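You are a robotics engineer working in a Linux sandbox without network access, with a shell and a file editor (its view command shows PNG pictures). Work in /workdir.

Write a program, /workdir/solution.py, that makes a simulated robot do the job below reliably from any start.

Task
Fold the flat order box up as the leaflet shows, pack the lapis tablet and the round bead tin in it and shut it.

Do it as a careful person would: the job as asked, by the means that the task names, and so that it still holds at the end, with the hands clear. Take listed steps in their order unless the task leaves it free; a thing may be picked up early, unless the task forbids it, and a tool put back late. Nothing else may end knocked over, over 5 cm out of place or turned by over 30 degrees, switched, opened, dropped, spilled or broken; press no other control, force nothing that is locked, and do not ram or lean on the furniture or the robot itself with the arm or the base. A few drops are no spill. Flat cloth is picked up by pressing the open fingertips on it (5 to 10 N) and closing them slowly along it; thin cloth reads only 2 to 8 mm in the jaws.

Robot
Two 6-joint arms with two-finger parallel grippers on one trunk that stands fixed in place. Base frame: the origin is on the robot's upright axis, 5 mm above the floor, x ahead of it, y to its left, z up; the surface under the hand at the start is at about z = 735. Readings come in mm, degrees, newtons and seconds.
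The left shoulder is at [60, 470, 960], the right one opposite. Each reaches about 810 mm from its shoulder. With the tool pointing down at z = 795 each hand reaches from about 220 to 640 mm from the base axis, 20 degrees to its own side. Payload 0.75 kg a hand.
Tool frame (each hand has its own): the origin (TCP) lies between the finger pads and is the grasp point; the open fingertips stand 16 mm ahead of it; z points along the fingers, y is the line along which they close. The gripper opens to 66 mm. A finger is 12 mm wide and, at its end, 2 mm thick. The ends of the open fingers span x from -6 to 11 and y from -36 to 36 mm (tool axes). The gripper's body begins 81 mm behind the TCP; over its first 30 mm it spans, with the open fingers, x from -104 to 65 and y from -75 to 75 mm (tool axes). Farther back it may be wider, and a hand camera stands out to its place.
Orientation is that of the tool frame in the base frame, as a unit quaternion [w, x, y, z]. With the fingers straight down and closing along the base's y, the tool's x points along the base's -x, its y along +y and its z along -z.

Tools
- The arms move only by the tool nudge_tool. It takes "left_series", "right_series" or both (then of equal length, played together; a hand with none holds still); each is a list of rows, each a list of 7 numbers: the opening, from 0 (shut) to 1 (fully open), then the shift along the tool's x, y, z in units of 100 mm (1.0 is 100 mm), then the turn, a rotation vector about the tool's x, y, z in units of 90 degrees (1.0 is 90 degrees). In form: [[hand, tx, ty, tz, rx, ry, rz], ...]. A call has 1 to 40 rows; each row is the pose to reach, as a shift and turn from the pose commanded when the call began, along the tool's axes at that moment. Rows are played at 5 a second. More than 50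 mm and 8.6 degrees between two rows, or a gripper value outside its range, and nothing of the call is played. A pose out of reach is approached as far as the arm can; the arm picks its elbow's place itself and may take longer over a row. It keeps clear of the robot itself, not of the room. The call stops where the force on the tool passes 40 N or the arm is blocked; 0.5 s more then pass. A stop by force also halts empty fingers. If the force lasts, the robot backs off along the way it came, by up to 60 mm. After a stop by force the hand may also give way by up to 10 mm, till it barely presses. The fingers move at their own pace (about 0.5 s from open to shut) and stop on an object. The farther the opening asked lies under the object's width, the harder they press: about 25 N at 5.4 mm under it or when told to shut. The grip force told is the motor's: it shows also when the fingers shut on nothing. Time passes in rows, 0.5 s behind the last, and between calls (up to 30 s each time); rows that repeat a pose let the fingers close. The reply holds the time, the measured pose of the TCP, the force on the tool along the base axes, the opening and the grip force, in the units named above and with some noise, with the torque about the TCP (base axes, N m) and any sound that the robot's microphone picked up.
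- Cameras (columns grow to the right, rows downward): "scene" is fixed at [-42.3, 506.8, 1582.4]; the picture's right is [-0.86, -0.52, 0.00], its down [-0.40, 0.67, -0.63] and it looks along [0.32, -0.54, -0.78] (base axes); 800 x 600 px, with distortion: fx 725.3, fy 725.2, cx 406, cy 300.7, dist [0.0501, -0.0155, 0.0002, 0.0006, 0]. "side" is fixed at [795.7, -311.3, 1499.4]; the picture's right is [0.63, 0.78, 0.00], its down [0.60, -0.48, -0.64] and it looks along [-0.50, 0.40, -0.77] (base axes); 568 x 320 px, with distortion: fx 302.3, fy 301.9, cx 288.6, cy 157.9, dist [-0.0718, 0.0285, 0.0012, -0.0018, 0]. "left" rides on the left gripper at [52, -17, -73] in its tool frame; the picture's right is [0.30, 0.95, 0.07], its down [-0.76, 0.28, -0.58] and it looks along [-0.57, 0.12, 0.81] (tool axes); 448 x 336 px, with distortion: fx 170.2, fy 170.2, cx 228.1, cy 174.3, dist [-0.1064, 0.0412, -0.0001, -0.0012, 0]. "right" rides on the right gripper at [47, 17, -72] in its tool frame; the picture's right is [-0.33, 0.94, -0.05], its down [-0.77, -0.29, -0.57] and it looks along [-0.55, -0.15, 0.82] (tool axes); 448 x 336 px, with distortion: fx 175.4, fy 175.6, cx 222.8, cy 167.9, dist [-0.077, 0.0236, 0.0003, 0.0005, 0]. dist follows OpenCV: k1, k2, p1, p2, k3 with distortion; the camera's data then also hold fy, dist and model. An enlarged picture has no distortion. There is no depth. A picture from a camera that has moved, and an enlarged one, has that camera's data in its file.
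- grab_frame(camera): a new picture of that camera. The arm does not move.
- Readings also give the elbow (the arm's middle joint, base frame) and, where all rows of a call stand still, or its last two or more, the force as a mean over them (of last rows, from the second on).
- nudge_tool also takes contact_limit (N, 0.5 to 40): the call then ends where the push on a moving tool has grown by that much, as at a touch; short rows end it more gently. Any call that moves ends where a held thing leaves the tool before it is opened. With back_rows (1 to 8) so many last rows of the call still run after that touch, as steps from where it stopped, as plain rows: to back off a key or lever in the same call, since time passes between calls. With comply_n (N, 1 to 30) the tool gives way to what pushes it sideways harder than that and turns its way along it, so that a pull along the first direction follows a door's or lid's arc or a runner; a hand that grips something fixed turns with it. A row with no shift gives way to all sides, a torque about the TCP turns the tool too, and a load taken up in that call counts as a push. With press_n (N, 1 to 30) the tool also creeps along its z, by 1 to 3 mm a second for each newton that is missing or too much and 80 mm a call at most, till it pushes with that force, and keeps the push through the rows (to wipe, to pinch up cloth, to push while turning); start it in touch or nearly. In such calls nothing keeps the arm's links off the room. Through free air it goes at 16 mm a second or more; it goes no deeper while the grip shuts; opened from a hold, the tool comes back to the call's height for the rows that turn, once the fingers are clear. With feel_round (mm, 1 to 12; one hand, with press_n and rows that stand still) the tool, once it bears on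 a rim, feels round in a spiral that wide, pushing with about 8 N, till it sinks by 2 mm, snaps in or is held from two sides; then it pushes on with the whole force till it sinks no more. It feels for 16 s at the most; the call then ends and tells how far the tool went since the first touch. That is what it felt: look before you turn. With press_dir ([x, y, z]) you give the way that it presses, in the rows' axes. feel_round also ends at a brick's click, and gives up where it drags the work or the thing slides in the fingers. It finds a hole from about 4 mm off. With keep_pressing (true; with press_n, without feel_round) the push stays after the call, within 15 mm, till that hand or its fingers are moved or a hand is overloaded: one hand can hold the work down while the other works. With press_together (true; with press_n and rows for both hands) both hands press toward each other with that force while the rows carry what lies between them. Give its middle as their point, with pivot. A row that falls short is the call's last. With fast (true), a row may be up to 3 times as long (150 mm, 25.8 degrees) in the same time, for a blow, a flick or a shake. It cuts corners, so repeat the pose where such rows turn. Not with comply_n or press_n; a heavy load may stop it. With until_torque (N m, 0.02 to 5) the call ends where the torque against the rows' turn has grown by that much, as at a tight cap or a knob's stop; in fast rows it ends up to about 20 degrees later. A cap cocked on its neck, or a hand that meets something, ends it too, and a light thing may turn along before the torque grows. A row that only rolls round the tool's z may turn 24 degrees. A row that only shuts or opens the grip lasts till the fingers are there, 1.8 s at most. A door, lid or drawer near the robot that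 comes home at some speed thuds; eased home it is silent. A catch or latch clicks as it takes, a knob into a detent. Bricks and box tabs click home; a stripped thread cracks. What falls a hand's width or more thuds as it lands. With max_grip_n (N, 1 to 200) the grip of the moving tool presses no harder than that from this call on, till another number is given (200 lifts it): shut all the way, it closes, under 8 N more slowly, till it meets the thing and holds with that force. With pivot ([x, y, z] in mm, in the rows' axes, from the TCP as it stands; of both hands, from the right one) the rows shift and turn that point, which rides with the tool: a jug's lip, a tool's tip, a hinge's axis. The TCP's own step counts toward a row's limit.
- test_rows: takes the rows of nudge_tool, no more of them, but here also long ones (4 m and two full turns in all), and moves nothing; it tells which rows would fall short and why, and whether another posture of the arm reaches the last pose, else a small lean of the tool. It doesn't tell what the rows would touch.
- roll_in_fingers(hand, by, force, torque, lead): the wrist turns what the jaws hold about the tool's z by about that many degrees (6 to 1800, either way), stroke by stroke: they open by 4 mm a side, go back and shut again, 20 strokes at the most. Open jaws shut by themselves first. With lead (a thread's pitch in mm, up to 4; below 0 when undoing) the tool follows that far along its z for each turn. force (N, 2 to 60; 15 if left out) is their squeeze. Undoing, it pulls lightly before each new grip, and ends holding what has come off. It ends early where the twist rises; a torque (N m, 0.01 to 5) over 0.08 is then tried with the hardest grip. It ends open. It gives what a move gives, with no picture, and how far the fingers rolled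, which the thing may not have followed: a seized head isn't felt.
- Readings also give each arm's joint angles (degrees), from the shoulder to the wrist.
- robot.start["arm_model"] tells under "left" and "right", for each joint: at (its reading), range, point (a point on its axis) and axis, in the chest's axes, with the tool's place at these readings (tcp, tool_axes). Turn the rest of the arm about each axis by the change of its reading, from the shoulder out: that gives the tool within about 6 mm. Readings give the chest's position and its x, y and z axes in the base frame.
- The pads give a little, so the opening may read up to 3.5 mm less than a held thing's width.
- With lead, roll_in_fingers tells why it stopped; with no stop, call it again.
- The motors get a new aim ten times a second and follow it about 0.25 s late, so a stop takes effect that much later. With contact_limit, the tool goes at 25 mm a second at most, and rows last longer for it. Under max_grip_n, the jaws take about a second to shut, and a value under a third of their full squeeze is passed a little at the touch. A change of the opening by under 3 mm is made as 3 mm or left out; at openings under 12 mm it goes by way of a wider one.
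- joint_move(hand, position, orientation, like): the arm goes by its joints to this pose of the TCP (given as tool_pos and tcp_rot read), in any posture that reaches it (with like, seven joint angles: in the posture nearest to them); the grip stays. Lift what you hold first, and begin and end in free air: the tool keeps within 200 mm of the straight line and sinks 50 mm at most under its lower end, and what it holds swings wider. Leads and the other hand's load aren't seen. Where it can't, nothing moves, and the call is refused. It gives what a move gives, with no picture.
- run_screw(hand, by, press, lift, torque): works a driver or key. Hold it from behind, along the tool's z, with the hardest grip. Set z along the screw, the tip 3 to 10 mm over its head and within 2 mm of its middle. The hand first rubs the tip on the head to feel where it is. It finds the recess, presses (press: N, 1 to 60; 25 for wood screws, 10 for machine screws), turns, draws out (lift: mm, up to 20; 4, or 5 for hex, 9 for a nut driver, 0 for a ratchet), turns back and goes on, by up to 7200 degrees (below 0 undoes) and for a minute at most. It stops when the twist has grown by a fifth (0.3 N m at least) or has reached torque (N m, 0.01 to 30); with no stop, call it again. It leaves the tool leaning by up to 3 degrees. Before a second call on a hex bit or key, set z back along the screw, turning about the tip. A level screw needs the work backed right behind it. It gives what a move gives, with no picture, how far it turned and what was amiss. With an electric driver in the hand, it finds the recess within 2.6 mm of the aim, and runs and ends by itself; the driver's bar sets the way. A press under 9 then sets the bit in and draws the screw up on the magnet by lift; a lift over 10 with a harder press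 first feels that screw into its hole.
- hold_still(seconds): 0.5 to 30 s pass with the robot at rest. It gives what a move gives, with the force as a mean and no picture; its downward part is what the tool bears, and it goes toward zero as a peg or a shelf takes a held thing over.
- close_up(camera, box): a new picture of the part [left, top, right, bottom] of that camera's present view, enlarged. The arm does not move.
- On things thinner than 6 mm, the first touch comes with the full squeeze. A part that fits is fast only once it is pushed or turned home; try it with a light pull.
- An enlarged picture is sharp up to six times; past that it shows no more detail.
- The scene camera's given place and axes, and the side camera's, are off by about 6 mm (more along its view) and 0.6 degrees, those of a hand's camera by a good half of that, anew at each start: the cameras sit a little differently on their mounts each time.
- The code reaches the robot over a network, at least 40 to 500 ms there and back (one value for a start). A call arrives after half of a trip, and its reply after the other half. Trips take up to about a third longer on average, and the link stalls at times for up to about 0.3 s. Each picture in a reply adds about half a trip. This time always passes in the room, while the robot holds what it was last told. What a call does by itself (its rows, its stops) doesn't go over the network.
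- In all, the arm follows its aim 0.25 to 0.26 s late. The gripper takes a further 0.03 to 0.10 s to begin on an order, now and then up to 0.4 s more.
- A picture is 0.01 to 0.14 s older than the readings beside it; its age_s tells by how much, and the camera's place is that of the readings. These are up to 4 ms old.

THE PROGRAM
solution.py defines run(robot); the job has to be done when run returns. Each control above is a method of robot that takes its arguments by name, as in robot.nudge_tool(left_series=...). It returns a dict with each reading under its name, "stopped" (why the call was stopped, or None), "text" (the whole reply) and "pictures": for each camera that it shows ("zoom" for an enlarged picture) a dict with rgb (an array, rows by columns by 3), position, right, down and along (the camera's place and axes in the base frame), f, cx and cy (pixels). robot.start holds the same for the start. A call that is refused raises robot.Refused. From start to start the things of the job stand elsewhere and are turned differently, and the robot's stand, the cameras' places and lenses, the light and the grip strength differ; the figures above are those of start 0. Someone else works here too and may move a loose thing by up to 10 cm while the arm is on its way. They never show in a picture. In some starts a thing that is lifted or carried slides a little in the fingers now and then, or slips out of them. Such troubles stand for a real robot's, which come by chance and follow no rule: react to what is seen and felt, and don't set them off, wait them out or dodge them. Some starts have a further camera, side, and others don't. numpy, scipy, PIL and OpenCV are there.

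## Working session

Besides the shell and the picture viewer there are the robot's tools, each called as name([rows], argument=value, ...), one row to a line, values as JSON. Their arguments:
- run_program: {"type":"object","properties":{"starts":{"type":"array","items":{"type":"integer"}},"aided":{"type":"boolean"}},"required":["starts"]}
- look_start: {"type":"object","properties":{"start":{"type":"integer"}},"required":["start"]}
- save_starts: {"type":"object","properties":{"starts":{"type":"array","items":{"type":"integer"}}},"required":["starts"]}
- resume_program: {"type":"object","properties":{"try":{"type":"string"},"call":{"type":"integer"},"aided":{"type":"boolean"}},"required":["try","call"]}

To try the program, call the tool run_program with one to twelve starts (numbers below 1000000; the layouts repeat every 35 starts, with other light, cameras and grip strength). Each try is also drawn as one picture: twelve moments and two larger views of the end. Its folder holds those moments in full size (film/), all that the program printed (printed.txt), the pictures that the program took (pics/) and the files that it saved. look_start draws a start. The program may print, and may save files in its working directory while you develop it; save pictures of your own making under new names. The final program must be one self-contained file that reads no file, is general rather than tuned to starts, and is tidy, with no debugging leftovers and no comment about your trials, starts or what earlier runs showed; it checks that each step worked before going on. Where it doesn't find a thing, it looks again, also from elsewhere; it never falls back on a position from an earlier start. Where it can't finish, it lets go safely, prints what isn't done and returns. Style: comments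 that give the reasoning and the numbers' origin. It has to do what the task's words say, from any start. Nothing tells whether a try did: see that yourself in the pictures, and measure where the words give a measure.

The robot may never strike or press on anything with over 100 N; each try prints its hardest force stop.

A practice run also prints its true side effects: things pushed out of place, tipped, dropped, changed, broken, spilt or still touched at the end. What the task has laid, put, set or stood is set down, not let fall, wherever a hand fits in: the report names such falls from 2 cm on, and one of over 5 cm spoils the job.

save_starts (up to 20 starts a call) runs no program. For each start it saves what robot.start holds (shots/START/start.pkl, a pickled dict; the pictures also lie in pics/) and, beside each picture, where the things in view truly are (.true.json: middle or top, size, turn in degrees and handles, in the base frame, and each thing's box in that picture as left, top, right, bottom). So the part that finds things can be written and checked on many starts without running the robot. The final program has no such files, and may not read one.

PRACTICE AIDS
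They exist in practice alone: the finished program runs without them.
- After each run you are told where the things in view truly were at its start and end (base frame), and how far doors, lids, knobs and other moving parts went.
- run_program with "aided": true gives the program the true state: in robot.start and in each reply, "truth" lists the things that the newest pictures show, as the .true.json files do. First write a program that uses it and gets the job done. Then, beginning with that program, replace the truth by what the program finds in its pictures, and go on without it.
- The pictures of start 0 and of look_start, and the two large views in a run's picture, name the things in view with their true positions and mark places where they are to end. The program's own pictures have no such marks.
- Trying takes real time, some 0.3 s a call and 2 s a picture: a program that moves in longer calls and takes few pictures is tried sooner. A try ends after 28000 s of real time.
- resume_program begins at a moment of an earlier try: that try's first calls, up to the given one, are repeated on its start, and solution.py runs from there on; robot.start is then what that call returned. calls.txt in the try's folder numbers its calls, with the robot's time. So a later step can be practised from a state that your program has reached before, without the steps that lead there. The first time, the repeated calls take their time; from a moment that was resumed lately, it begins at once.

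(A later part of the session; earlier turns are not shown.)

```bash
cd /workdir && cat src/50_bench.py
```

```text
# ---------------------------------------------------------------- the bench

# Work is told in the box's frame. A way to do a hand's part of it is a dict of named strokes, each
# a list of steps; the hand comes down from above to the one named hover. A scene gives the ways that
# each of the hands working at one time has to choose from.
Choice = namedtuple("Choice", "margin ways bodies")
CARRY_HEIGHT = WALL + 18


def at(point, axes, grip, finger=0, push=(0, 0, 0)):
    """A step for the middle between the fingertips, or for the finger on that side of it."""
    return Step(pose(point, axes) @ pose([0, -finger * grip / 2, 0]), grip, np.array(push, float))


def above(step, by):
    return Step(raised(step.pose, by), step.grip)


def placed(frame, step):
    return Step(frame @ step.pose, step.grip, frame[:3, :3] @ step.push)


def pins(arm, spots, brace=0):
    """Ways to pin the card to the table with the shut fingers, side by side: one fingertip alone
    would pierce it. The soft joints pass on 0.6 of a push, so this gives about 20 N."""
    return [dict(hover=[at([x, y, 32], axes, 0)], press=[at([x, y, 4], axes, 0), at([x, y, 4], axes, 0, 0, (brace, 0, -33))])
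            for x, y in spots for roll, turn, lean in product((0, 180), (0, 15, -15, 30), (36, 45, 26))
            for axes in [slanted(arm, lean, 0, turn * arm.side) @ rz(roll)]]


def side_pinch(arm, box, k, y, lean):
    a = box.angles[SIDES[k] + " side"]
    return at([k * (SIDE_X + 24 * cos(a)), y, CARD / 2 + 24 * sin(a)], slanted(arm, lean), 30)


class Bench:
    """The robot at its table, with what it knows of the things on it."""

    def __init__(self, robot):
        self.room = Room()
        self.arms = Mover(robot, self.room)
        self.left, self.right = self.arms.both
        self.eyes = Eyes(robot, self.room, self.arms.both)
        self.calibration = Calibration([self.eyes.cameras[arm.name] for arm in self.arms.both])
        self.box = Box(pose([400, 0, self.room.table]))
        self.items = {}

    def know(self, box):
        self.box, self.arms.card = box, box.card()

    # ------------------------------------------------------------ moving about the box

    def choose(self, box, scene, least=-6):
        """The ways with the most room for this scene, the first among equals; None if none has
        more than `least`. A raised lid is no obstacle: it is what the hands work on."""
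        card, rated = box.folded({"back wall": 0, "lid": 0}).card(), []
        for arm, ways in scene.items():
            rated.append([])
            for way in ways:
                margin, bodies = AMPLE, []
                for step in sum(way.values(), [above(step, 80 - step.pose[2, 3]) for step in way.get("hover", [])]):
                    spare, body = self.room.margin(arm, placed(box.frame, step), card)
                    margin = min(margin, spare)
                    bodies.append(body)
                    if margin <= least:
                        break
                else:
                    rated[-1].append((margin, way, np.vstack(bodies)))
            if not rated[-1]:
                return None
        best = None
        for pair in product(*[sorted(options, key=lambda option: -option[0]) for options in rated]):
            margins, ways, bodies = zip(*pair)
            if min(margins) > least:
                margin = min(*margins, hands_margin(*bodies) if len(pair) > 1 else AMPLE)
                if margin > least:
                    least, best = margin, Choice(margin, ways, bodies)
        return best

    def ways(self, scene):
        choice = self.choose(self.box, scene)
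        if not choice:
            raise Trouble("the hands have no room")
        return choice.ways

    def headroom(self):
        return max(self.arms.card[:, 2].max(initial=0) - self.room.table, 20) + 22

    def together(self, strokes, speed=60, rest=0):
        paths = {arm: [placed(self.box.frame, step) for step in stroke] for arm, stroke in strokes.items()}
        if not self.arms.move(paths, speed, False, rest):
            raise Trouble("a hand was stopped")

    def go(self, arm, stroke, speed=60, rest=0):
        self.together({arm: stroke}, speed, rest)

    def grip(self, arm, opening):
        """Open or shut the jaws. A push is taken off first, or the hand would jump."""
        self.arms.move({arm: [arm.goal] * (4 * arm.push.any()) + [Step(arm.goal, opening)]}, free=False, rest=3)

    def approach(self, arm, step):
        """Bring a hand above a step, see that the box is still where it was, and come down."""
        self.arms.cross(arm, placed(self.box.frame, step), self.headroom())
        aimed = self.box.frame @ step.pose
        self.look(arm)
        if norm(between(aimed, self.box.frame @ step.pose)[:3]) > 15:
            raise Trouble("the box has moved")
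        if not self.arms.move({arm: placed(self.box.frame, step)}, 140):
            raise Trouble(f"the {arm.name} hand met something")
        self.arms.settle(arm)

    def pin(self, arm, way):
        self.approach(arm, *way["hover"])
        self.go(arm, way["press"], 45)

    def park(self, *arms):
        for arm in arms:
            self.arms.cross(arm, at([320, arm.side * 340, self.room.table + 160], slanted(arm, 15), OPEN), self.headroom())
            if not arm.in_step:
                self.arms.swing(arm, raised(arm.goal, 10))

    # ------------------------------------------------------------ looking

    def look(self, *arms, shapes=()):
        """Follow the box in new pictures, with a choice of shapes if that is in doubt. If it is
        not near where it was, search the table."""
        views = self.eyes.close_ups(padded(np.vstack([self.box.folded(shape).edges() for shape in [{}, *shapes]]), 30), arms)
        box = recognise(views, self.box, shapes)
        if misfit(views, box) > .02:
            views, turns = [self.eyes.whole(name) for name in self.eyes.cameras], heading(box.frame[:, 0]) + np.arange(-50, 51, 5)
            found = sorted((find_box(view, self.box, turns) for view in views), key=lambda found: -found[0])
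            boxes = [recognise(views, guess, shapes) for _, guess in found[:3]] + [box]
            box = boxes[likeness(views, boxes, TABLE).argmax()]
            if misfit(views, box) > .06:
                raise Trouble("the box is not to be seen")
        self.know(box)

    def measure(self, shapes, *arms):
        """See, enlarged, which of these shapes the box has; gives its angles."""
        views = self.eyes.close_ups(padded(self.box.moving(shapes), 20), arms)
        self.know(fit_shape(views, self.box, shapes))
        return [self.box.angles[name] for name in shapes[0]]

    def overlook(self):
        """Bring the left hand's camera steeply over the box, higher than its lid can stand."""
        self.arms.cross(self.left, at(self.box.frame[:3, 3] + [-60, 120, 225], slanted(self.left, -5), OPEN), self.headroom())

    def expect(self, angles):
        self.know(self.box.folded(angles))

    def lookouts(self, arm):
        """Steps from which a hand's camera has the table in view, in postures that differ much."""
        return [at([x, arm.side * y, self.room.table + z], slanted(arm, lean, tilt, arm.side * turn), OPEN)
                for x, y, z, lean, tilt, turn in ((380, 330, 242, 10, 0, 0), (330, 200, 262, 0, 15, 60), (330, 350, 162, 30, -15, 20))]

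    def survey(self):
        """Find the blank, the arms' errors, the table and the leaflet."""
        for arm in self.arms.both:
            self.arms.lift(arm, 200)
            self.arms.swing(arm, raised(arm.goal, 10))
        for _ in range(3):
            views = []
            for arm in sorted(self.arms.both, key=lambda arm: arm.side * arm.tip[1, 3]):
                for step in self.lookouts(arm):
                    self.arms.cross(arm, step, 100)
                    views.append(self.eyes.whole(arm.name))
                any(map(self.calibration.sight_fingers, views[-3:]))
            fixed = [self.eyes.whole(name) for name in self.eyes.fixed]
            self.calibration.lies.append(self.find_blank(views + fixed).frame)
            for view in filter(self.calibration.sight_blank, views):
                view.camera.balance(view, Box(self.calibration.lies[-1]))
            self.chart(views + fixed)
            if self.calibrate():
                return self.chart(views + fixed)
        raise Trouble("the flat box is not to be found")

    def find_blank(self, views):
        """Of the likeliest places in all views, the one where most of its outline fits."""
        def fitting(found):
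            _, blank, view = found
            count, _ = fit_camera(view, lambda reach: box_outline(view, blank, reach))
            view.pose = view.camera.true_pose(view)
            return count

        found = [(*find_box(view, self.box, range(first, first + 180, 5)), view) for view in views for first in (-90, 90)]
        return max(sorted(found, key=lambda found: -found[0])[:6], key=fitting)[1]

    def adopt_calibration(self):
        self.know(Box(self.calibration.lies[-1]))
        self.room.table = self.box.frame[2, 3]
        for view in self.eyes.close_ups(padded(self.box.edges(), 40), ()):
            count, _ = fit_camera(view, lambda reach: box_outline(view, self.box, reach), (40, 20, 8, 4, 2), (8, 1))
            if count > 70:
                view.camera.mount = view.pose @ inv(view.told) @ view.camera.told
                view.camera.balance(view, self.box)

    def chart(self, views):
        self.adopt_calibration()
        for view in views:
            view.pose = view.camera.true_pose(view)
        self.room.chart(views, self.box)
        for name in ITEMS:
            self.spot(name, views)

    def calibrate(self):
        """Sight the blank from near by, in postures like those of the work."""
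        x, y, z = self.box.frame[:3, 3]
        for arm in self.arms.both:
            near = np.array([np.clip(x, 340, 420), arm.side * max(arm.side * y, -40), z])
            for ahead, out, up, lean, tilt in ((-80, 110, 60, 10, 0), (-60, 100, 100, 25, 30), (0, 30, 80, 40, 0),
                                               (90, 110, 60, 25, 0), (60, 100, 90, 20, -35)):
                step = max((at(near + [ahead + shift, arm.side * out, up], slanted(arm, lean, tilt), OPEN)
                            for shift in (0, -40, 40, -80)), key=lambda step: self.arms.margin(arm, [step]))
                if self.arms.margin(arm, [step]) > 10:
                    self.arms.cross(arm, step, 50)
                    self.calibration.sight_blank(self.eyes.whole(arm.name))
            self.park(arm)
        return self.calibration.agrees()

    def from_items(self, points, but):
        """How far these points are from any item but this one."""
        return np.min([np.full(points.shape[:-1], 999)] + [
            beyond(item.size, (points[..., :2] - item.frame[:2, 3]) @ item.frame[:2, :2])
            for item in self.items.values() if item and item.name != but], 0)

    def spot(self, name, views, area=Grid((150, -450), (750, 550), 2.5), needed=.85):
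        """Look for an item on the table, away from the other one."""
        to_edge, to_leaflet = (lookup(chart, TABLE.index(area.xy)) for chart in (self.room.to_edge, self.room.to_leaflet))
        allowed = (to_edge > -5) & (to_leaflet > 10) & (self.from_items(area.xy, name) > 15)
        self.items[name] = find_item(views, name, area, self.box, to_edge < 12, np.where(allowed, needed, 2))
        return self.items[name]

    def spot_near(self, name, place, arm=None):
        """Look closely. Just where the item is expected, half the evidence will do."""
        area = Grid(place - 80, place + 80, 1.5)
        return self.spot(name, self.eyes.close_ups(padded(place, 90), [arm or self.left]), area,
                         np.where(norm(area.xy - place[:2], axis=-1) < 12, .45, .9))

    def seek(self, name):
        """Look for an item all over the table, from one place after the other."""
        views = []
        for step in self.lookouts(self.left):
            self.arms.cross(self.left, step, self.headroom())
            views += [self.eyes.whole(camera) for camera in self.eyes.cameras]
            if self.spot(name, views):
                return self.items[name]
        raise Trouble(f"the {name} is not to be found")

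    # ------------------------------------------------------------ carrying

    def grasp(self, item, places):
        """The left hand's best way to take an item across its width and set it down at one of these
        places: the room to spare, the item's frame, the hand's pose in that frame, and the place."""
        def spare(T):
            return self.arms.margin(self.left, [Step(raised(T, up), OPEN) for up in (0, 70)])

        ways = []
        for lean in (0, 12, -12, 25, -25):      # more would catch on the box's walls
            hand = pose(Z * (3 + 5 * sin(abs(lean))), ry(lean) @ aim(-Z, Y))
            place = max(places, key=lambda place: spare(place @ hand))
            for frame in alike(item):
                beside = self.from_items(apply(frame, [OPEN / 2 * Y, -OPEN / 2 * Y]), item.name).min()
                ways.append((min(spare(frame @ hand), spare(place @ hand), beside), frame, hand, place))
        return max(ways, key=lambda way: way[0])

    def carry(self, name, places):
        """Take an item to one of these places, and see that it lies there."""
        arm, arms = self.left, self.arms
        for _ in range(8):
            item = self.items[name] or self.seek(name)
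            spare, planned, hand, place = self.grasp(item, places)
            if spare < 2:
                self.draw_near(item)
                continue
            arms.cross(arm, Step(planned @ hand, OPEN), CARRY_HEIGHT)
            item = self.spot_near(name, planned[:3, 3])
            if not item:
                continue
            frame = min(alike(item), key=lambda frame: norm(between(planned, frame)))
            if norm(between(planned, frame)) > 12:
                continue
            self.items[name] = None
            if self.deliver(Step(frame @ hand, OPEN), Step(place @ hand, item.size[1] - 14), item.size[1]):
                item = self.spot_near(name, place[:3, 3])
                if item and norm((item.frame - place)[:2, 3]) < 15:
                    return
        raise Trouble(f"the {name} keeps getting away")

    def deliver(self, take, put, width):
        """Grip at one step and let go at the other; says whether the hand kept hold on the way."""
        arm, arms = self.left, self.arms
        arms.move({arm: above(take, 24)}, 140)
        arms.settle(arm)
        arms.move({arm: take}, 40, False)
        self.grip(arm, put.grip)
        arms.lift(arm, 15)
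        try:
            if arm.width > width - 9:
                arms.cross(arm, put, CARRY_HEIGHT)
        except Trouble:
            put = take._replace(grip=put.grip)
        held = arm.width > width - 9
        if held:
            arms.move({arm: [above(put, arm.goal[2, 3] - put.pose[2, 3]), above(put, 10)]}, 140)
            arms.move({arm: put._replace(push=-3 * Z)}, 30, False, 1)
            self.grip(arm, min(OPEN, arm.width + 14))
        arms.lift(arm, 80)
        return held

    def drag(self, arm, step, shift):
        """Press on something at this step and take it along: the pads hold better than the mat."""
        self.arms.move({arm: [step] * 6 + [placed(pose(shift), step)]}, 40, False, press_n=5,
                       press_dir=(-step.pose[2, :3]).tolist())
        arm.in_step = False
        self.park(arm)

    def draw_near(self, item):
        """Drag an item that lies too far out toward the left shoulder."""
        place, ways = item.frame[:3, 3], []
        shift = 90 * rz(heading(self.left.shoulder - place)) @ X
        for lean, arm, roll in product((15, 25, 35, 45), self.arms.both, (1, -1)):
            across = np.cross(Z, arm.shoulder - place)
            ways.append((arm, at(place + (item.size[2] + 3) * Z, about(across, lean) @ aim(-Z, roll * across), 18)))
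        arm, step = max(ways, key=lambda way: self.arms.margin(way[0], [way[1], above(way[1], 40), placed(pose(shift), way[1])]))
        self.arms.cross(arm, step, self.headroom())
        item = self.spot_near(item.name, place, arm)
        if item and norm(item.frame[:3, 3] - place) < 8:
            self.drag(arm, step, shift)
            self.spot_near(item.name, place + shift * .7)
        else:
            self.park(arm)

    def slide(self, frame):
        """Wipe the flat blank part of the way to a new place, under two fingertips."""
        wanted = (frame - self.box.frame)[:3, 3]
        wanted *= min(1, 115 / norm(wanted))
        shift = 1.1 * wanted + 9 * unit(wanted)     # the pads slip by a tenth, and the soft arm trails
        # Pressed on the line through its middle, it does not turn. A hand that pushes away from
        # its shoulder wedges itself against the table, so pulling counts for more.
        spots = [np.clip([0, -50, 4] + ahead * unit(shift) @ self.box.frame[:3, :3], (-25, -200, 4), (25, 150, 4))
                 for ahead in (0, 50, 110, 200)]
        ways = [(arm, placed(self.box.frame, at(spot, slanted(arm, lean), 60)))
                for spot in spots for lean in (15, 30) for arm in self.arms.both]
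        arm, step = max(ways, key=lambda way: self.arms.margin(way[0], [way[1], placed(pose(shift), way[1])])
                        - 10 * max(0, unit(shift) @ unit(self.box.frame[:3, 3] - way[0].shoulder)))
        self.approach(arm, above(placed(inv(self.box.frame), step), 5))
        self.know(self.box.put(pose(wanted) @ self.box.frame))
        self.drag(arm, step, shift)
        self.look(arm)

    def shift(self, frame):
        """Carry the box by a raised side, to a new place or as far that way as a hand reaches."""
        pinches = [(arm, side_pinch(arm, self.box, k, y, lean)) for y in (0, -30, 30) for lean in (15, 30, 5)
                   for k in SIDES if self.box.angles[SIDES[k] + " side"] > 55 for arm in self.arms.both]
        for part in (1, .7, .4):
            goal = self.box.frame @ small(between(self.box.frame, frame) * part)
            ends = [(T, self.box.put(T).card()) for T in (self.box.frame, goal)]
            margins = [min(self.room.margin(arm, placed(T, above(pinch, up)), card)[0] for T, card in ends for up in (0, 50))
                       for arm, pinch in pinches]
            if max(margins) > 4:
                break
        arm, pinch = pinches[np.argmax(margins)]
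        self.approach(arm, pinch)
        self.grip(arm, 0)
        self.know(self.box.put(goal))
        self.go(arm, [pinch._replace(grip=0)], 80)
        self.grip(arm, pinch.grip)
        self.park(arm)
        self.look(arm)
```

```bash
cd /workdir && sed -n '/^class Fold/,/^class Shut/p' src/60_work.py; sed -n '/^class Pack/,$p' src/60_work.py; cat src/70_job.py
```

```text
class Fold(Work):
    """Stand up a side, a wing or the flap: the left hand pins the card, a finger of the right one
    rubs the edge up off the table, gets under it and pushes it over. Card keeps about 0.55 of a
    fold beyond the first 10 degrees, and 0.65 if it is held there for some seconds."""

    def __init__(self, bench, name, home, along, spots, peak, dwell, rest, brace=0, effort=1):
        super().__init__(bench)
        self.name, self.home, self.result = name, home, {name: rest}
        self.along, self.peak, self.dwell, self.effort = along, peak, dwell, effort
        self.panel = panel = PANELS[name]
        self.length = (panel.outline @ panel.out[:2]).max() - panel.hinge @ panel.out
        self.footing = [self.point(self.length + 8, 0)[:2], spots[0]]
        self.scene = {self.right: [self.strokes(lean, tilt) for tilt in (15, 8) for lean in (27, 18, 10, 0)],
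                      self.left: pins(self.left, spots, brace)}

    def point(self, out, up):
        return self.panel.hinge + self.along * abs(np.cross(Z, self.panel.out)) + out * self.panel.out + up * Z

    def strokes(self, lean, tilt):
        out, length = self.panel.out, self.length
        # Tilted outward, the outer finger's pad is a ramp for the card's edge.
        axes = about(np.cross(Z, out), tilt) @ slanted(self.right, lean, 0, 90 * out[1])

        def step(x, z, push=0, down=0, grip=OPEN):
            return at(self.point(x, z + 4.85 * sin(lean)), axes, grip, np.sign(axes[:, 1] @ out), -push * out - down * Z)

        def arc(a, depth, push):
            """The fingertip `depth` below the edge of the panel at `a` degrees."""
            b = max(a, 70)
            return step(length * cos(a) + 1.5 * sin(a) - depth * cos(b), 1.5 + length * sin(a) - 1.5 * cos(a) - depth * sin(b),
                        push * sin(b), -push * cos(b), OPEN - a / 3)

        return dict(hover=[step(length + 7, 8)],
                    land=[step(length + 7, 3), step(length + 7, -1, 0, 4), step(length - 2, -1, 3, 4), step(length, 0, 20, 4)],
                    rub=[step(length * cos(a), length * sin(a), 20) for a in (9, 18, 27)],
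                    leave=[step(length + 3, length * sin(20)), step(length + 10, 10)],
                    under=[step(length + 6, 1), step(length - 2, 1), step(length - 2, 1, 8), arc(20, 10, 8), arc(35, 13, 8)],
                    over=[arc(a, 12, 12) for a in np.linspace(50, self.peak, 7)],
                    back=[arc(a, 10, 0) for a in np.linspace(self.peak, self.peak / 2, 4)] + [step(length / 2, 65, 0, 0, 50)])

    def scenes(self, box):
        return [self.scene]

    def do(self):
        bench, arm, name = self.bench, self.arm, self.name
        way, pin = bench.ways(self.scene)
        bench.pin(self.left, pin)
        if self.panel.parent == "lid":
            bench.expect({"floor": bench.box.angles["back wall"], "lid": 0})
        bench.approach(arm, *way["hover"])
        if bench.box.angles[name] < 20:
            effort, self.effort = self.effort, .85 * self.effort    # gentler next time, if this stops a hand
            bench.go(arm, [step._replace(push=effort * step.push) for step in way["land"] + way["rub"]], 15)
            self.effort = 1.15 * effort                             # harder, if it has not done
            bench.go(arm, way["leave"])
        bench.expect(self.result)
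        bench.go(arm, way["under"], 30)
        bench.go(arm, way["over"], rest=5 * self.dwell)
        bench.go(arm, way["back"], 80)


class Ear(Work):
    """Turn an ear in. One finger sweeps it inside, the other follows from outside, and the jaws
    squeeze it back against its side, from where it springs to about a right angle."""

    home, short = (415, 10, 0), 12

    def __init__(self, bench, k, end, squeeze, dwell, rest):
        super().__init__(bench)
        self.name, self.k, self.squeeze, self.dwell = f"{SIDES[k]} {end} ear", k, squeeze, dwell
        self.result = {self.name: rest}
        self.arm, self.holder = (self.left, self.right) if end == "front" else (self.right, self.left)
        self.pins = pins(self.holder, [(0, -self.arm.side * y) for y in (38, 15)])

    def strokes(self, side, lean, tilt):
        k, e = self.k, self.arm.side

        def step(a, z, grip, finger):
            hinge = SIDE_X + 24 * cos(side)
            return at([k * (hinge - 38 * sin(a)), e * (EAR_Y + 3 + 38 * cos(a)), z], slanted(self.arm, lean, k * tilt),
                      grip, finger * k * e)

        return dict(hover=[step(-25, 16, 45, 1)],
                    sweep=[step(a, 16, 45, 1) for a in range(0, 81, 20)],
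                    change=[step(50, 16, 45, 1), step(20, 16, 45, 1), step(20, 60, 45, 1), step(10, 60, 20, -1), step(10, 30, 20, -1)],
                    follow=[step(a, 30, 38 * sin(a) + np.interp(a, (90, 130), (14, 2)), -1) for a in range(30, 136, 15)],
                    squeeze=[step(180, 30, self.squeeze, 1)] * (1 + 5 * self.dwell),
                    back=[step(180, 30, 32, 1), step(180, 65, 32, 1)])

    def scenes(self, box):
        side = box.angles[SIDES[self.k] + " side"]
        return [{self.arm: [self.strokes(side, lean, tilt) for tilt in (4, 0) for lean in (20, 12, 28)], self.holder: self.pins}]

    def do(self):
        bench, arm = self.bench, self.arm
        way, pin = bench.ways(*self.scenes(bench.box))
        bench.pin(self.holder, pin)
        hover, *strokes = way.values()
        bench.approach(arm, *hover)
        bench.expect(self.result)
        for stroke in strokes:
            bench.go(arm, stroke)


class Front(Work):
    """Raise the front wall, roll the inner wall over the ears and press its tabs into their slots."""

    name, home, footing = "front wall", Ear.home, [(45, 165)]
    result = {"front wall": 90, "wall top": 80, "inner wall": 100, **{f"{side} {part}": 90 for side in SIDES.values() for part in ("side", "front ear")}}
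    sprung = {"front wall": 52, "wall top": 52, "inner wall": 50}       # rolled, but not held by the tabs

    def strokes(self):
        def step(y, z, lean, grip, finger, push=(0, 0)):
            return at([45, y, z], aim([0, -sin(lean), -cos(lean)], Y), grip, finger, [0, -push[0], -push[1]])

        def arc(a, r, grip=60, finger=1):
            return step(FRONT_Y + r * cos(a), 2 + r * sin(a), 45, grip, finger)

        def astride(y, z, lean, push=(0, 0)):
            return step(y, z, lean, (79 - y) / cos(lean), -1, push)

        return dict(
            hover=[arc(1, 114)], under=[arc(0, 86)],
            lift=[arc(20, 65), arc(50, 44), arc(75, 38), arc(90, 38)],
            change=[arc(60, 40), arc(30, 60), arc(30, 125), arc(25, 100, 0, -1)],
            stand=[arc(a, 84, 0, -1) for a in (40, 60, 75)] + [astride(78, 88, 45, (3, 0))],
            roll=[astride(64, 86, 41, (4, 2)), astride(49, 78, 35, (3, 3)), astride(39, 66, 28, (0, 4)), astride(34, 52, 22, (0, 4))],
            down=[astride(34, 38, 12, (0, 4)), astride(34, 24, 0, (0, 5)), astride(35, 7, 0, (0, 4))],
            nip=[astride(63, 6, 0)], free=[step(96, 9, 0, OPEN, 1)],
            rise=[step(100, 36, 15, OPEN, 1), step(98, 38, 32, OPEN, 1)], beyond=[step(122, 26, 48, OPEN, 1)],
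            again=[step(80, 38, 32, OPEN, 1), astride(38, 64, 30)],
            wipe=[astride(37, 41, 14, (0, 2)), astride(43, 27, 3, (0, 3)), astride(52, 16, 0, (0, 3))],
            pinch=[astride(63, 16, 0), step(73, 16, 0, 7, 0)],
            back=[step(96, 16, 0, OPEN, 1)])

    def scenes(self, box):
        way = self.strokes()
        presses = [dict(hover=[at([-90, 40, 75], axes, 0)], press=[at([-62, 70.5, 61], axes, 0), at([-62, 70.5, 52], axes, 0)])
                   for lean in (10, 15, 20) for tilt in (-12, -18) for axes in [slanted(self.right, lean, tilt)]]
        return [{self.left: [way]}, {self.right: [dict(hover=[side_pinch(self.right, box, 1, -25, 35)])]},
                {self.right: presses, self.left: [dict(pinch=way["pinch"])]}]

    def do(self):
        bench, left, right = self.bench, self.left, self.right
        (way,), (hold,), (ridge, _) = map(bench.ways, self.scenes(bench.box))

        def follow(*strokes):
            for stroke, speed in strokes:
                bench.go(left, way[stroke], speed, 2 * (stroke in ("nip", "free", "pinch", "back")))

        angles = bench.box.angles
        rolled = angles["front wall"] >= 20 and angles["wall top"] + angles["inner wall"] > 45
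        if angles["front wall"] < 20:
            slip_under(bench, left, way, *hold["hover"], 20)
            follow(("lift", 60), ("change", 100))
        else:
            hold_down(bench, right, *hold["hover"])
            bench.approach(left, way["beyond" if rolled else "change"][-1])
        bench.expect({"front wall": 50})
        if not rolled:
            follow(("stand", 60), ("roll", 60), ("down", 60), ("nip", 20), ("free", 60), ("rise", 80))
        bench.expect(self.sprung)
        # The tabs clear the floor only while the wall's top slopes up, which it does the more the
        # oftener the inner crease has been bent. If they jam, the jaws stay 15 mm or more apart.
        for left_over in reversed(range(4)):
            follow(("again", 80), ("wipe", 50), ("pinch", 15))
            if left.width < 13 or not left_over:
                break
            follow(("back", 60), ("rise", 80))
        bench.grip(right, 30)
        bench.expect(self.result)
        bench.approach(right, *ridge["hover"])
        bench.go(right, ridge["press"], 50)
        for force in (25, 40, 50, 50, 55):
            bench.go(right, [ridge["press"][-1]._replace(push=-force * Z)], 40, 5)
            if bench.arms.clicks:
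                break
        bench.go(right, ridge["press"][::-1] + ridge["hover"])
        bench.park(right)
        bench.go(left, way["back"], rest=3)
        bench.park(left)

    def check(self, *arms):
        bench = self.bench
        if bench.box.angles["inner wall"] > 75 and not bench.arms.clicks:
            bench.expect(self.sprung)
        bench.look(*arms, shapes=any_of({"front wall": range(0, 101, 10), "wall top": (0, 52, 80), "inner wall": (0, 50, 100)}))
        latched = bench.arms.clicks and bench.box.angles["front wall"] > 75
        bench.expect(self.result if latched else {})
        return latched


def hold_down(bench, arm, pinch):
    """Hold the box by a side."""
    bench.approach(arm, pinch)
    bench.grip(arm, 0)
    bench.go(arm, [Step(pinch.pose, 0, -30 * Z)])


def slip_under(bench, arm, way, pinch, height):
    """Put a fingertip under a flat panel while the other hand raises the box by a side. That hand
    then goes on holding the box down."""
    other = bench.arms.other(arm)
    bench.approach(other, pinch)
    bench.grip(other, 0)
    bench.approach(arm, *way["hover"])
    held = Step(inv(bench.box.frame) @ other.goal, 0)
    bench.go(other, [above(held, height)])
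    bench.go(arm, way["under"], 40)
    bench.go(other, [held, held._replace(push=-30 * Z)])


def behind(x, a, r, lean=45, grip=OPEN):
    """A step for the right hand's lower finger, on an arc about the back wall's crease."""
    return at([x, BACK_Y - r * cos(a), 2 + r * sin(a)], aim([0, sin(lean), -cos(lean)], Y), grip, -1)


def rising(x, length):
    return [behind(x, a, length - depth, lean) for a, depth, lean in
            ((15, 14, 55), (30, 14, 60), (45, 20, 60), (60, 28, 58), (75, 32, 54), (90, 34, 50))]


class Back(Work):
    """Crease the back wall by raising it, then lay it down again: the wings and the flap can only
    be folded with the lid on the table."""

    name, home, footing = "back wall", (405, 112, 0), [(0, -300)]
    result, creased = {"back wall": 9, "lid": 0}, False

    def scenes(self, box):
        def arc(*place):
            return behind(0, *place)

        way = dict(hover=[arc(.5, 243)], under=[arc(0, 218)], lift=rising(0, 230),
                   change=[arc(70, 200), arc(50, 208), arc(32, 220), arc(30, 290, 40), arc(45, 280, 30, 0),
                           arc(60, 262, 25, 0), arc(70, 245, 20, 0), arc(70, 200, 15, 0)],
                   lay=[arc(a, 170, 15, 0) for a in (60, 45, 30, 15, 1)], back=[arc(25, 170, 15, 0)])
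        # Leaning less, the left hand would be in the lid's way.
        return [{self.right: [way]}, {self.left: [dict(hover=[side_pinch(self.left, box, k, -15, 37)]) for k in SIDES]}]

    def do(self):
        bench, arm = self.bench, self.right
        (way,), (hold,) = map(bench.ways, self.scenes(bench.box))
        if bench.box.angles[self.name] < 20:
            slip_under(bench, arm, way, *hold["hover"], 38)
            bench.expect({self.name: 32})
            bench.go(arm, way["lift"], 100)
            bench.go(arm, way["change"], 150)
        else:
            hold_down(bench, self.left, *hold["hover"])
            bench.approach(arm, way["change"][-1])
        self.creased |= bench.measure(any_of({self.name: range(2, 70, 6), "lid": (0, 35)}), arm)[0] > 19
        bench.go(arm, way["lay"], 80, 2)
        bench.go(arm, way["back"], 100)
        bench.grip(self.left, 30)
        bench.expect(self.result)

    def check(self, *arms):
        self.bench.look(*arms, shapes=any_of({self.name: range(2, 70, 7)}))
        return self.creased and self.bench.box.angles[self.name] < 20


class Shut(Work):
class Pack(Work):
    """Lay both items on the floor of the box, at the place where it will be shut."""

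    name, home = "packing", Shut.home
    seats = {"tablet": pose([-28, -5, CARD], rz(90)), "tin": pose([36, -5, CARD])}

    def scenes(self, box):
        """Those of shutting, where the left hand must also reach a box that has been turned a little."""
        right, left = Shut(self.bench).scenes(box)
        way, = left[self.left]
        return [right, {self.left: [dict(way, turned=[placed(pose(axes=rz(-8)), *way["ready"])])]}]

    def packed(self, name):
        item = self.bench.items[name] or self.bench.seek(name)
        return abs(between(self.bench.box.frame, item.frame)[:2]).max() < 60

    def do(self):
        for name, seat in self.seats.items():
            if not self.packed(name):
                self.bench.look()
                self.bench.carry(name, [self.bench.box.frame @ seat @ pose(axes=rz(turn)) for turn in (0, 180)])

    def check(self, *arms):
        for name, seat in self.seats.items():
            if self.packed(name):
                self.bench.spot_near(name, apply(self.bench.box.frame, seat[:3, 3]))
        return all(map(self.packed, self.seats))


# ---------------------------------------------------------------- the job

ROOMY, ENOUGH = 11, 6       # mm to spare: asked of a new place, and of one where the box already is


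def leaflet(bench):
    """The steps in the leaflet's order. Each crease is overbent so that it springs back to where
    it is needed: sides and flap to about square, the wings only half way. The back ears have to be
    past square, or the back wall jams under them; the front ones short of it, for the inner wall."""
    return [Fold(bench, "far side", None, -20, [(-15, -10)], 138, 9, 84),
            Fold(bench, "near side", Ear.home, -20, [(15, -10), (5, -10)], 138, 9, 84, -9),
            Ear(bench, -1, "back", 8, 1, 94), Ear(bench, 1, "back", 8, 1, 94),
            Ear(bench, -1, "front", 14, 0, 84), Ear(bench, 1, "front", 14, 0, 84),
            Front(bench), Back(bench),
            Fold(bench, "far wing", Back.home, -205, [(-30, -190), (-30, -175)], 100, 0, 52),
            Fold(bench, "near wing", Back.home, -205, [(30, -190), (30, -175)], 100, 0, 52, effort=1.15),
            Fold(bench, "flap", Back.home, 0, [(0, -150)], 143, 5, 86),
            Pack(bench), Shut(bench)]


class Job:
    """Takes the box through the leaflet's steps, each at a place where the hands have room for it."""

    def __init__(self, bench):
        self.bench, self.todo, self.places = bench, leaflet(bench), {}

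    def room_for(self, work, box, least):
        """Room to spare for a step with the box there, and the choices of ways; None if it is
        no more than `least`."""
        room = self.bench.room
        feet = apply(box.frame, [[x, y, 0] for x, y in [*product((-60, 60), (-60, 60)), *work.footing]])
        margin, choices = min(room.footing(feet).min(), room.from_leaflet(box.edges()).min()), []
        for scene in work.scenes(box) if margin > least else []:
            choices.append(self.bench.choose(box, scene, least))
            if not choices[-1]:
                return None
        return (min([margin] + [choice.margin for choice in choices]), choices) if choices else None

    def place_for(self, work, box):
        """The place nearest to its home where a step has room, and to which the box can be brought."""
        turn = heading(box.frame[:, 0])
        home = np.array(work.home or [*box.frame[:2, 3], turn])
        shifts = np.array(list(product(range(-135, 136, 15), range(-400, 401, 20), range(-30, 31, 10) if work.home else [0])))
        clear = min(5, self.bench.room.from_leaflet(box.edges()).min() - 5)
        least, best = -6, None
        for x, y, turn in home + shifts[np.argsort(norm(shifts * [1, 1, 2.5], axis=1))[:700]]:
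            there = box.put(pose([x, y, box.frame[2, 3]], rz(turn)))
            found = self.room_for(work, there, least)
            if found and self.bench.room.from_leaflet(box.swept(there.frame)).min() > clear:
                least, best = found[0] + 1, there
                if least > ROOMY:
                    break
        if not best:
            raise Trouble(f"there is no room on the table for the {work.name}")
        return best

    def plan(self):
        """Give each step its place. Tells how far each cell of the table is from all that is used."""
        box, used = self.bench.box, False
        for work in self.todo:
            before = box
            if not self.room_for(work, box, ROOMY if work.home else ENOUGH):
                box = self.place_for(work, box)
            self.places[work] = box.frame
            hands = np.vstack([body for choice in self.room_for(work, box, -6)[1] for body in choice.bodies])
            low = hands[hands[:, 2] - hands[:, 3] < box.frame[2, 3] + 22, :3]
            used = used | TABLE.hull(before.swept(box.frame)) | TABLE.hull(np.vstack([box.edges(), low]))
            box = box.folded(work.result)
        return TABLE.distance(used)

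    def clear_away(self, name, spare):
        """If an item lies where the box will be worked on, put it aside."""
        bench, room = self.bench, self.bench.room
        item = bench.items[name] or bench.seek(name)
        radius = norm(item.size[:2] / 2 - item.size[3]) + item.size[3]
        if lookup(spare, TABLE.index(item.frame[:3, 3])) > radius + 25:
            return
        merit = np.min([spare, room.to_edge + 25, room.to_leaflet - 20, bench.from_items(TABLE.xy, name)], 0)
        merit = np.minimum(merit, radius + 35) - norm(TABLE.xy - [400, 320], axis=-1) / 25
        for xy in TABLE.xy[::2, ::2].reshape(-1, 2)[np.argsort(-merit[::2, ::2], axis=None)]:
            if norm(xy - bench.left.shoulder[:2]) < 600:
                places = [pose([*xy, room.table], rz(turn)) for turn in (0, 30, -30, 60, -60, 90, -90)]
                if bench.grasp(item._replace(frame=places[4]), places)[0] > ROOMY:
                    return bench.carry(name, places)
        raise Trouble(f"there is no room to put the {name} aside")

    def bring(self, work):
        """Move the box, if the step has no room where it is."""
        bench = self.bench
        first = bench.box.frame
        for _ in range(6):
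            if self.room_for(work, bench.box, ENOUGH) or norm(between(bench.box.frame, self.places[work])) < 6:
                break
            (bench.shift if work.home else bench.slide)(self.places[work])
        if not work.home and norm(between(first, bench.box.frame)) > 60:
            bench.calibration.lies.append(bench.box.frame)
            if bench.calibrate():
                bench.adopt_calibration()

    def let_go(self):
        bench = self.bench
        for arm in bench.arms.both:
            if 0 < arm.width < 20 and arm.grip < arm.width - 1:
                bench.grip(arm, 30)
        bench.park(*sorted(bench.arms.both, key=lambda arm: arm.push.any()))
        bench.expect({"floor": 0})

    def finish(self, work):
        """Do a step until it is seen to be done. Before each new try, stand back and look again."""
        for work.tries in range(5):
            try:
                if work.tries:
                    self.let_go()
                    if work.check(*self.bench.arms.both):
                        return
                self.bring(work)
                work.do()
                if work.check(work.arm):
                    return self.let_go()
            except Trouble as trouble:
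                print(f"{work.name}: {trouble}")
        raise Trouble(f"the {work.name} does not come right")

    def do(self):
        self.bench.survey()
        spare = self.plan()
        for name in reversed(ITEMS):
            self.clear_away(name, spare)
        self.bench.park(self.bench.left)
        while self.todo:
            self.finish(self.todo[0])
            self.todo.pop(0)


def run(robot):
    job = Job(Bench(robot))
    try:
        job.do()
    except (Trouble, robot.Refused) as trouble:
        print(f"Stopped: {trouble}. Not done: {', '.join(work.name for work in job.todo)}.")
        with suppress(Trouble, robot.Refused):
            job.let_go()
```

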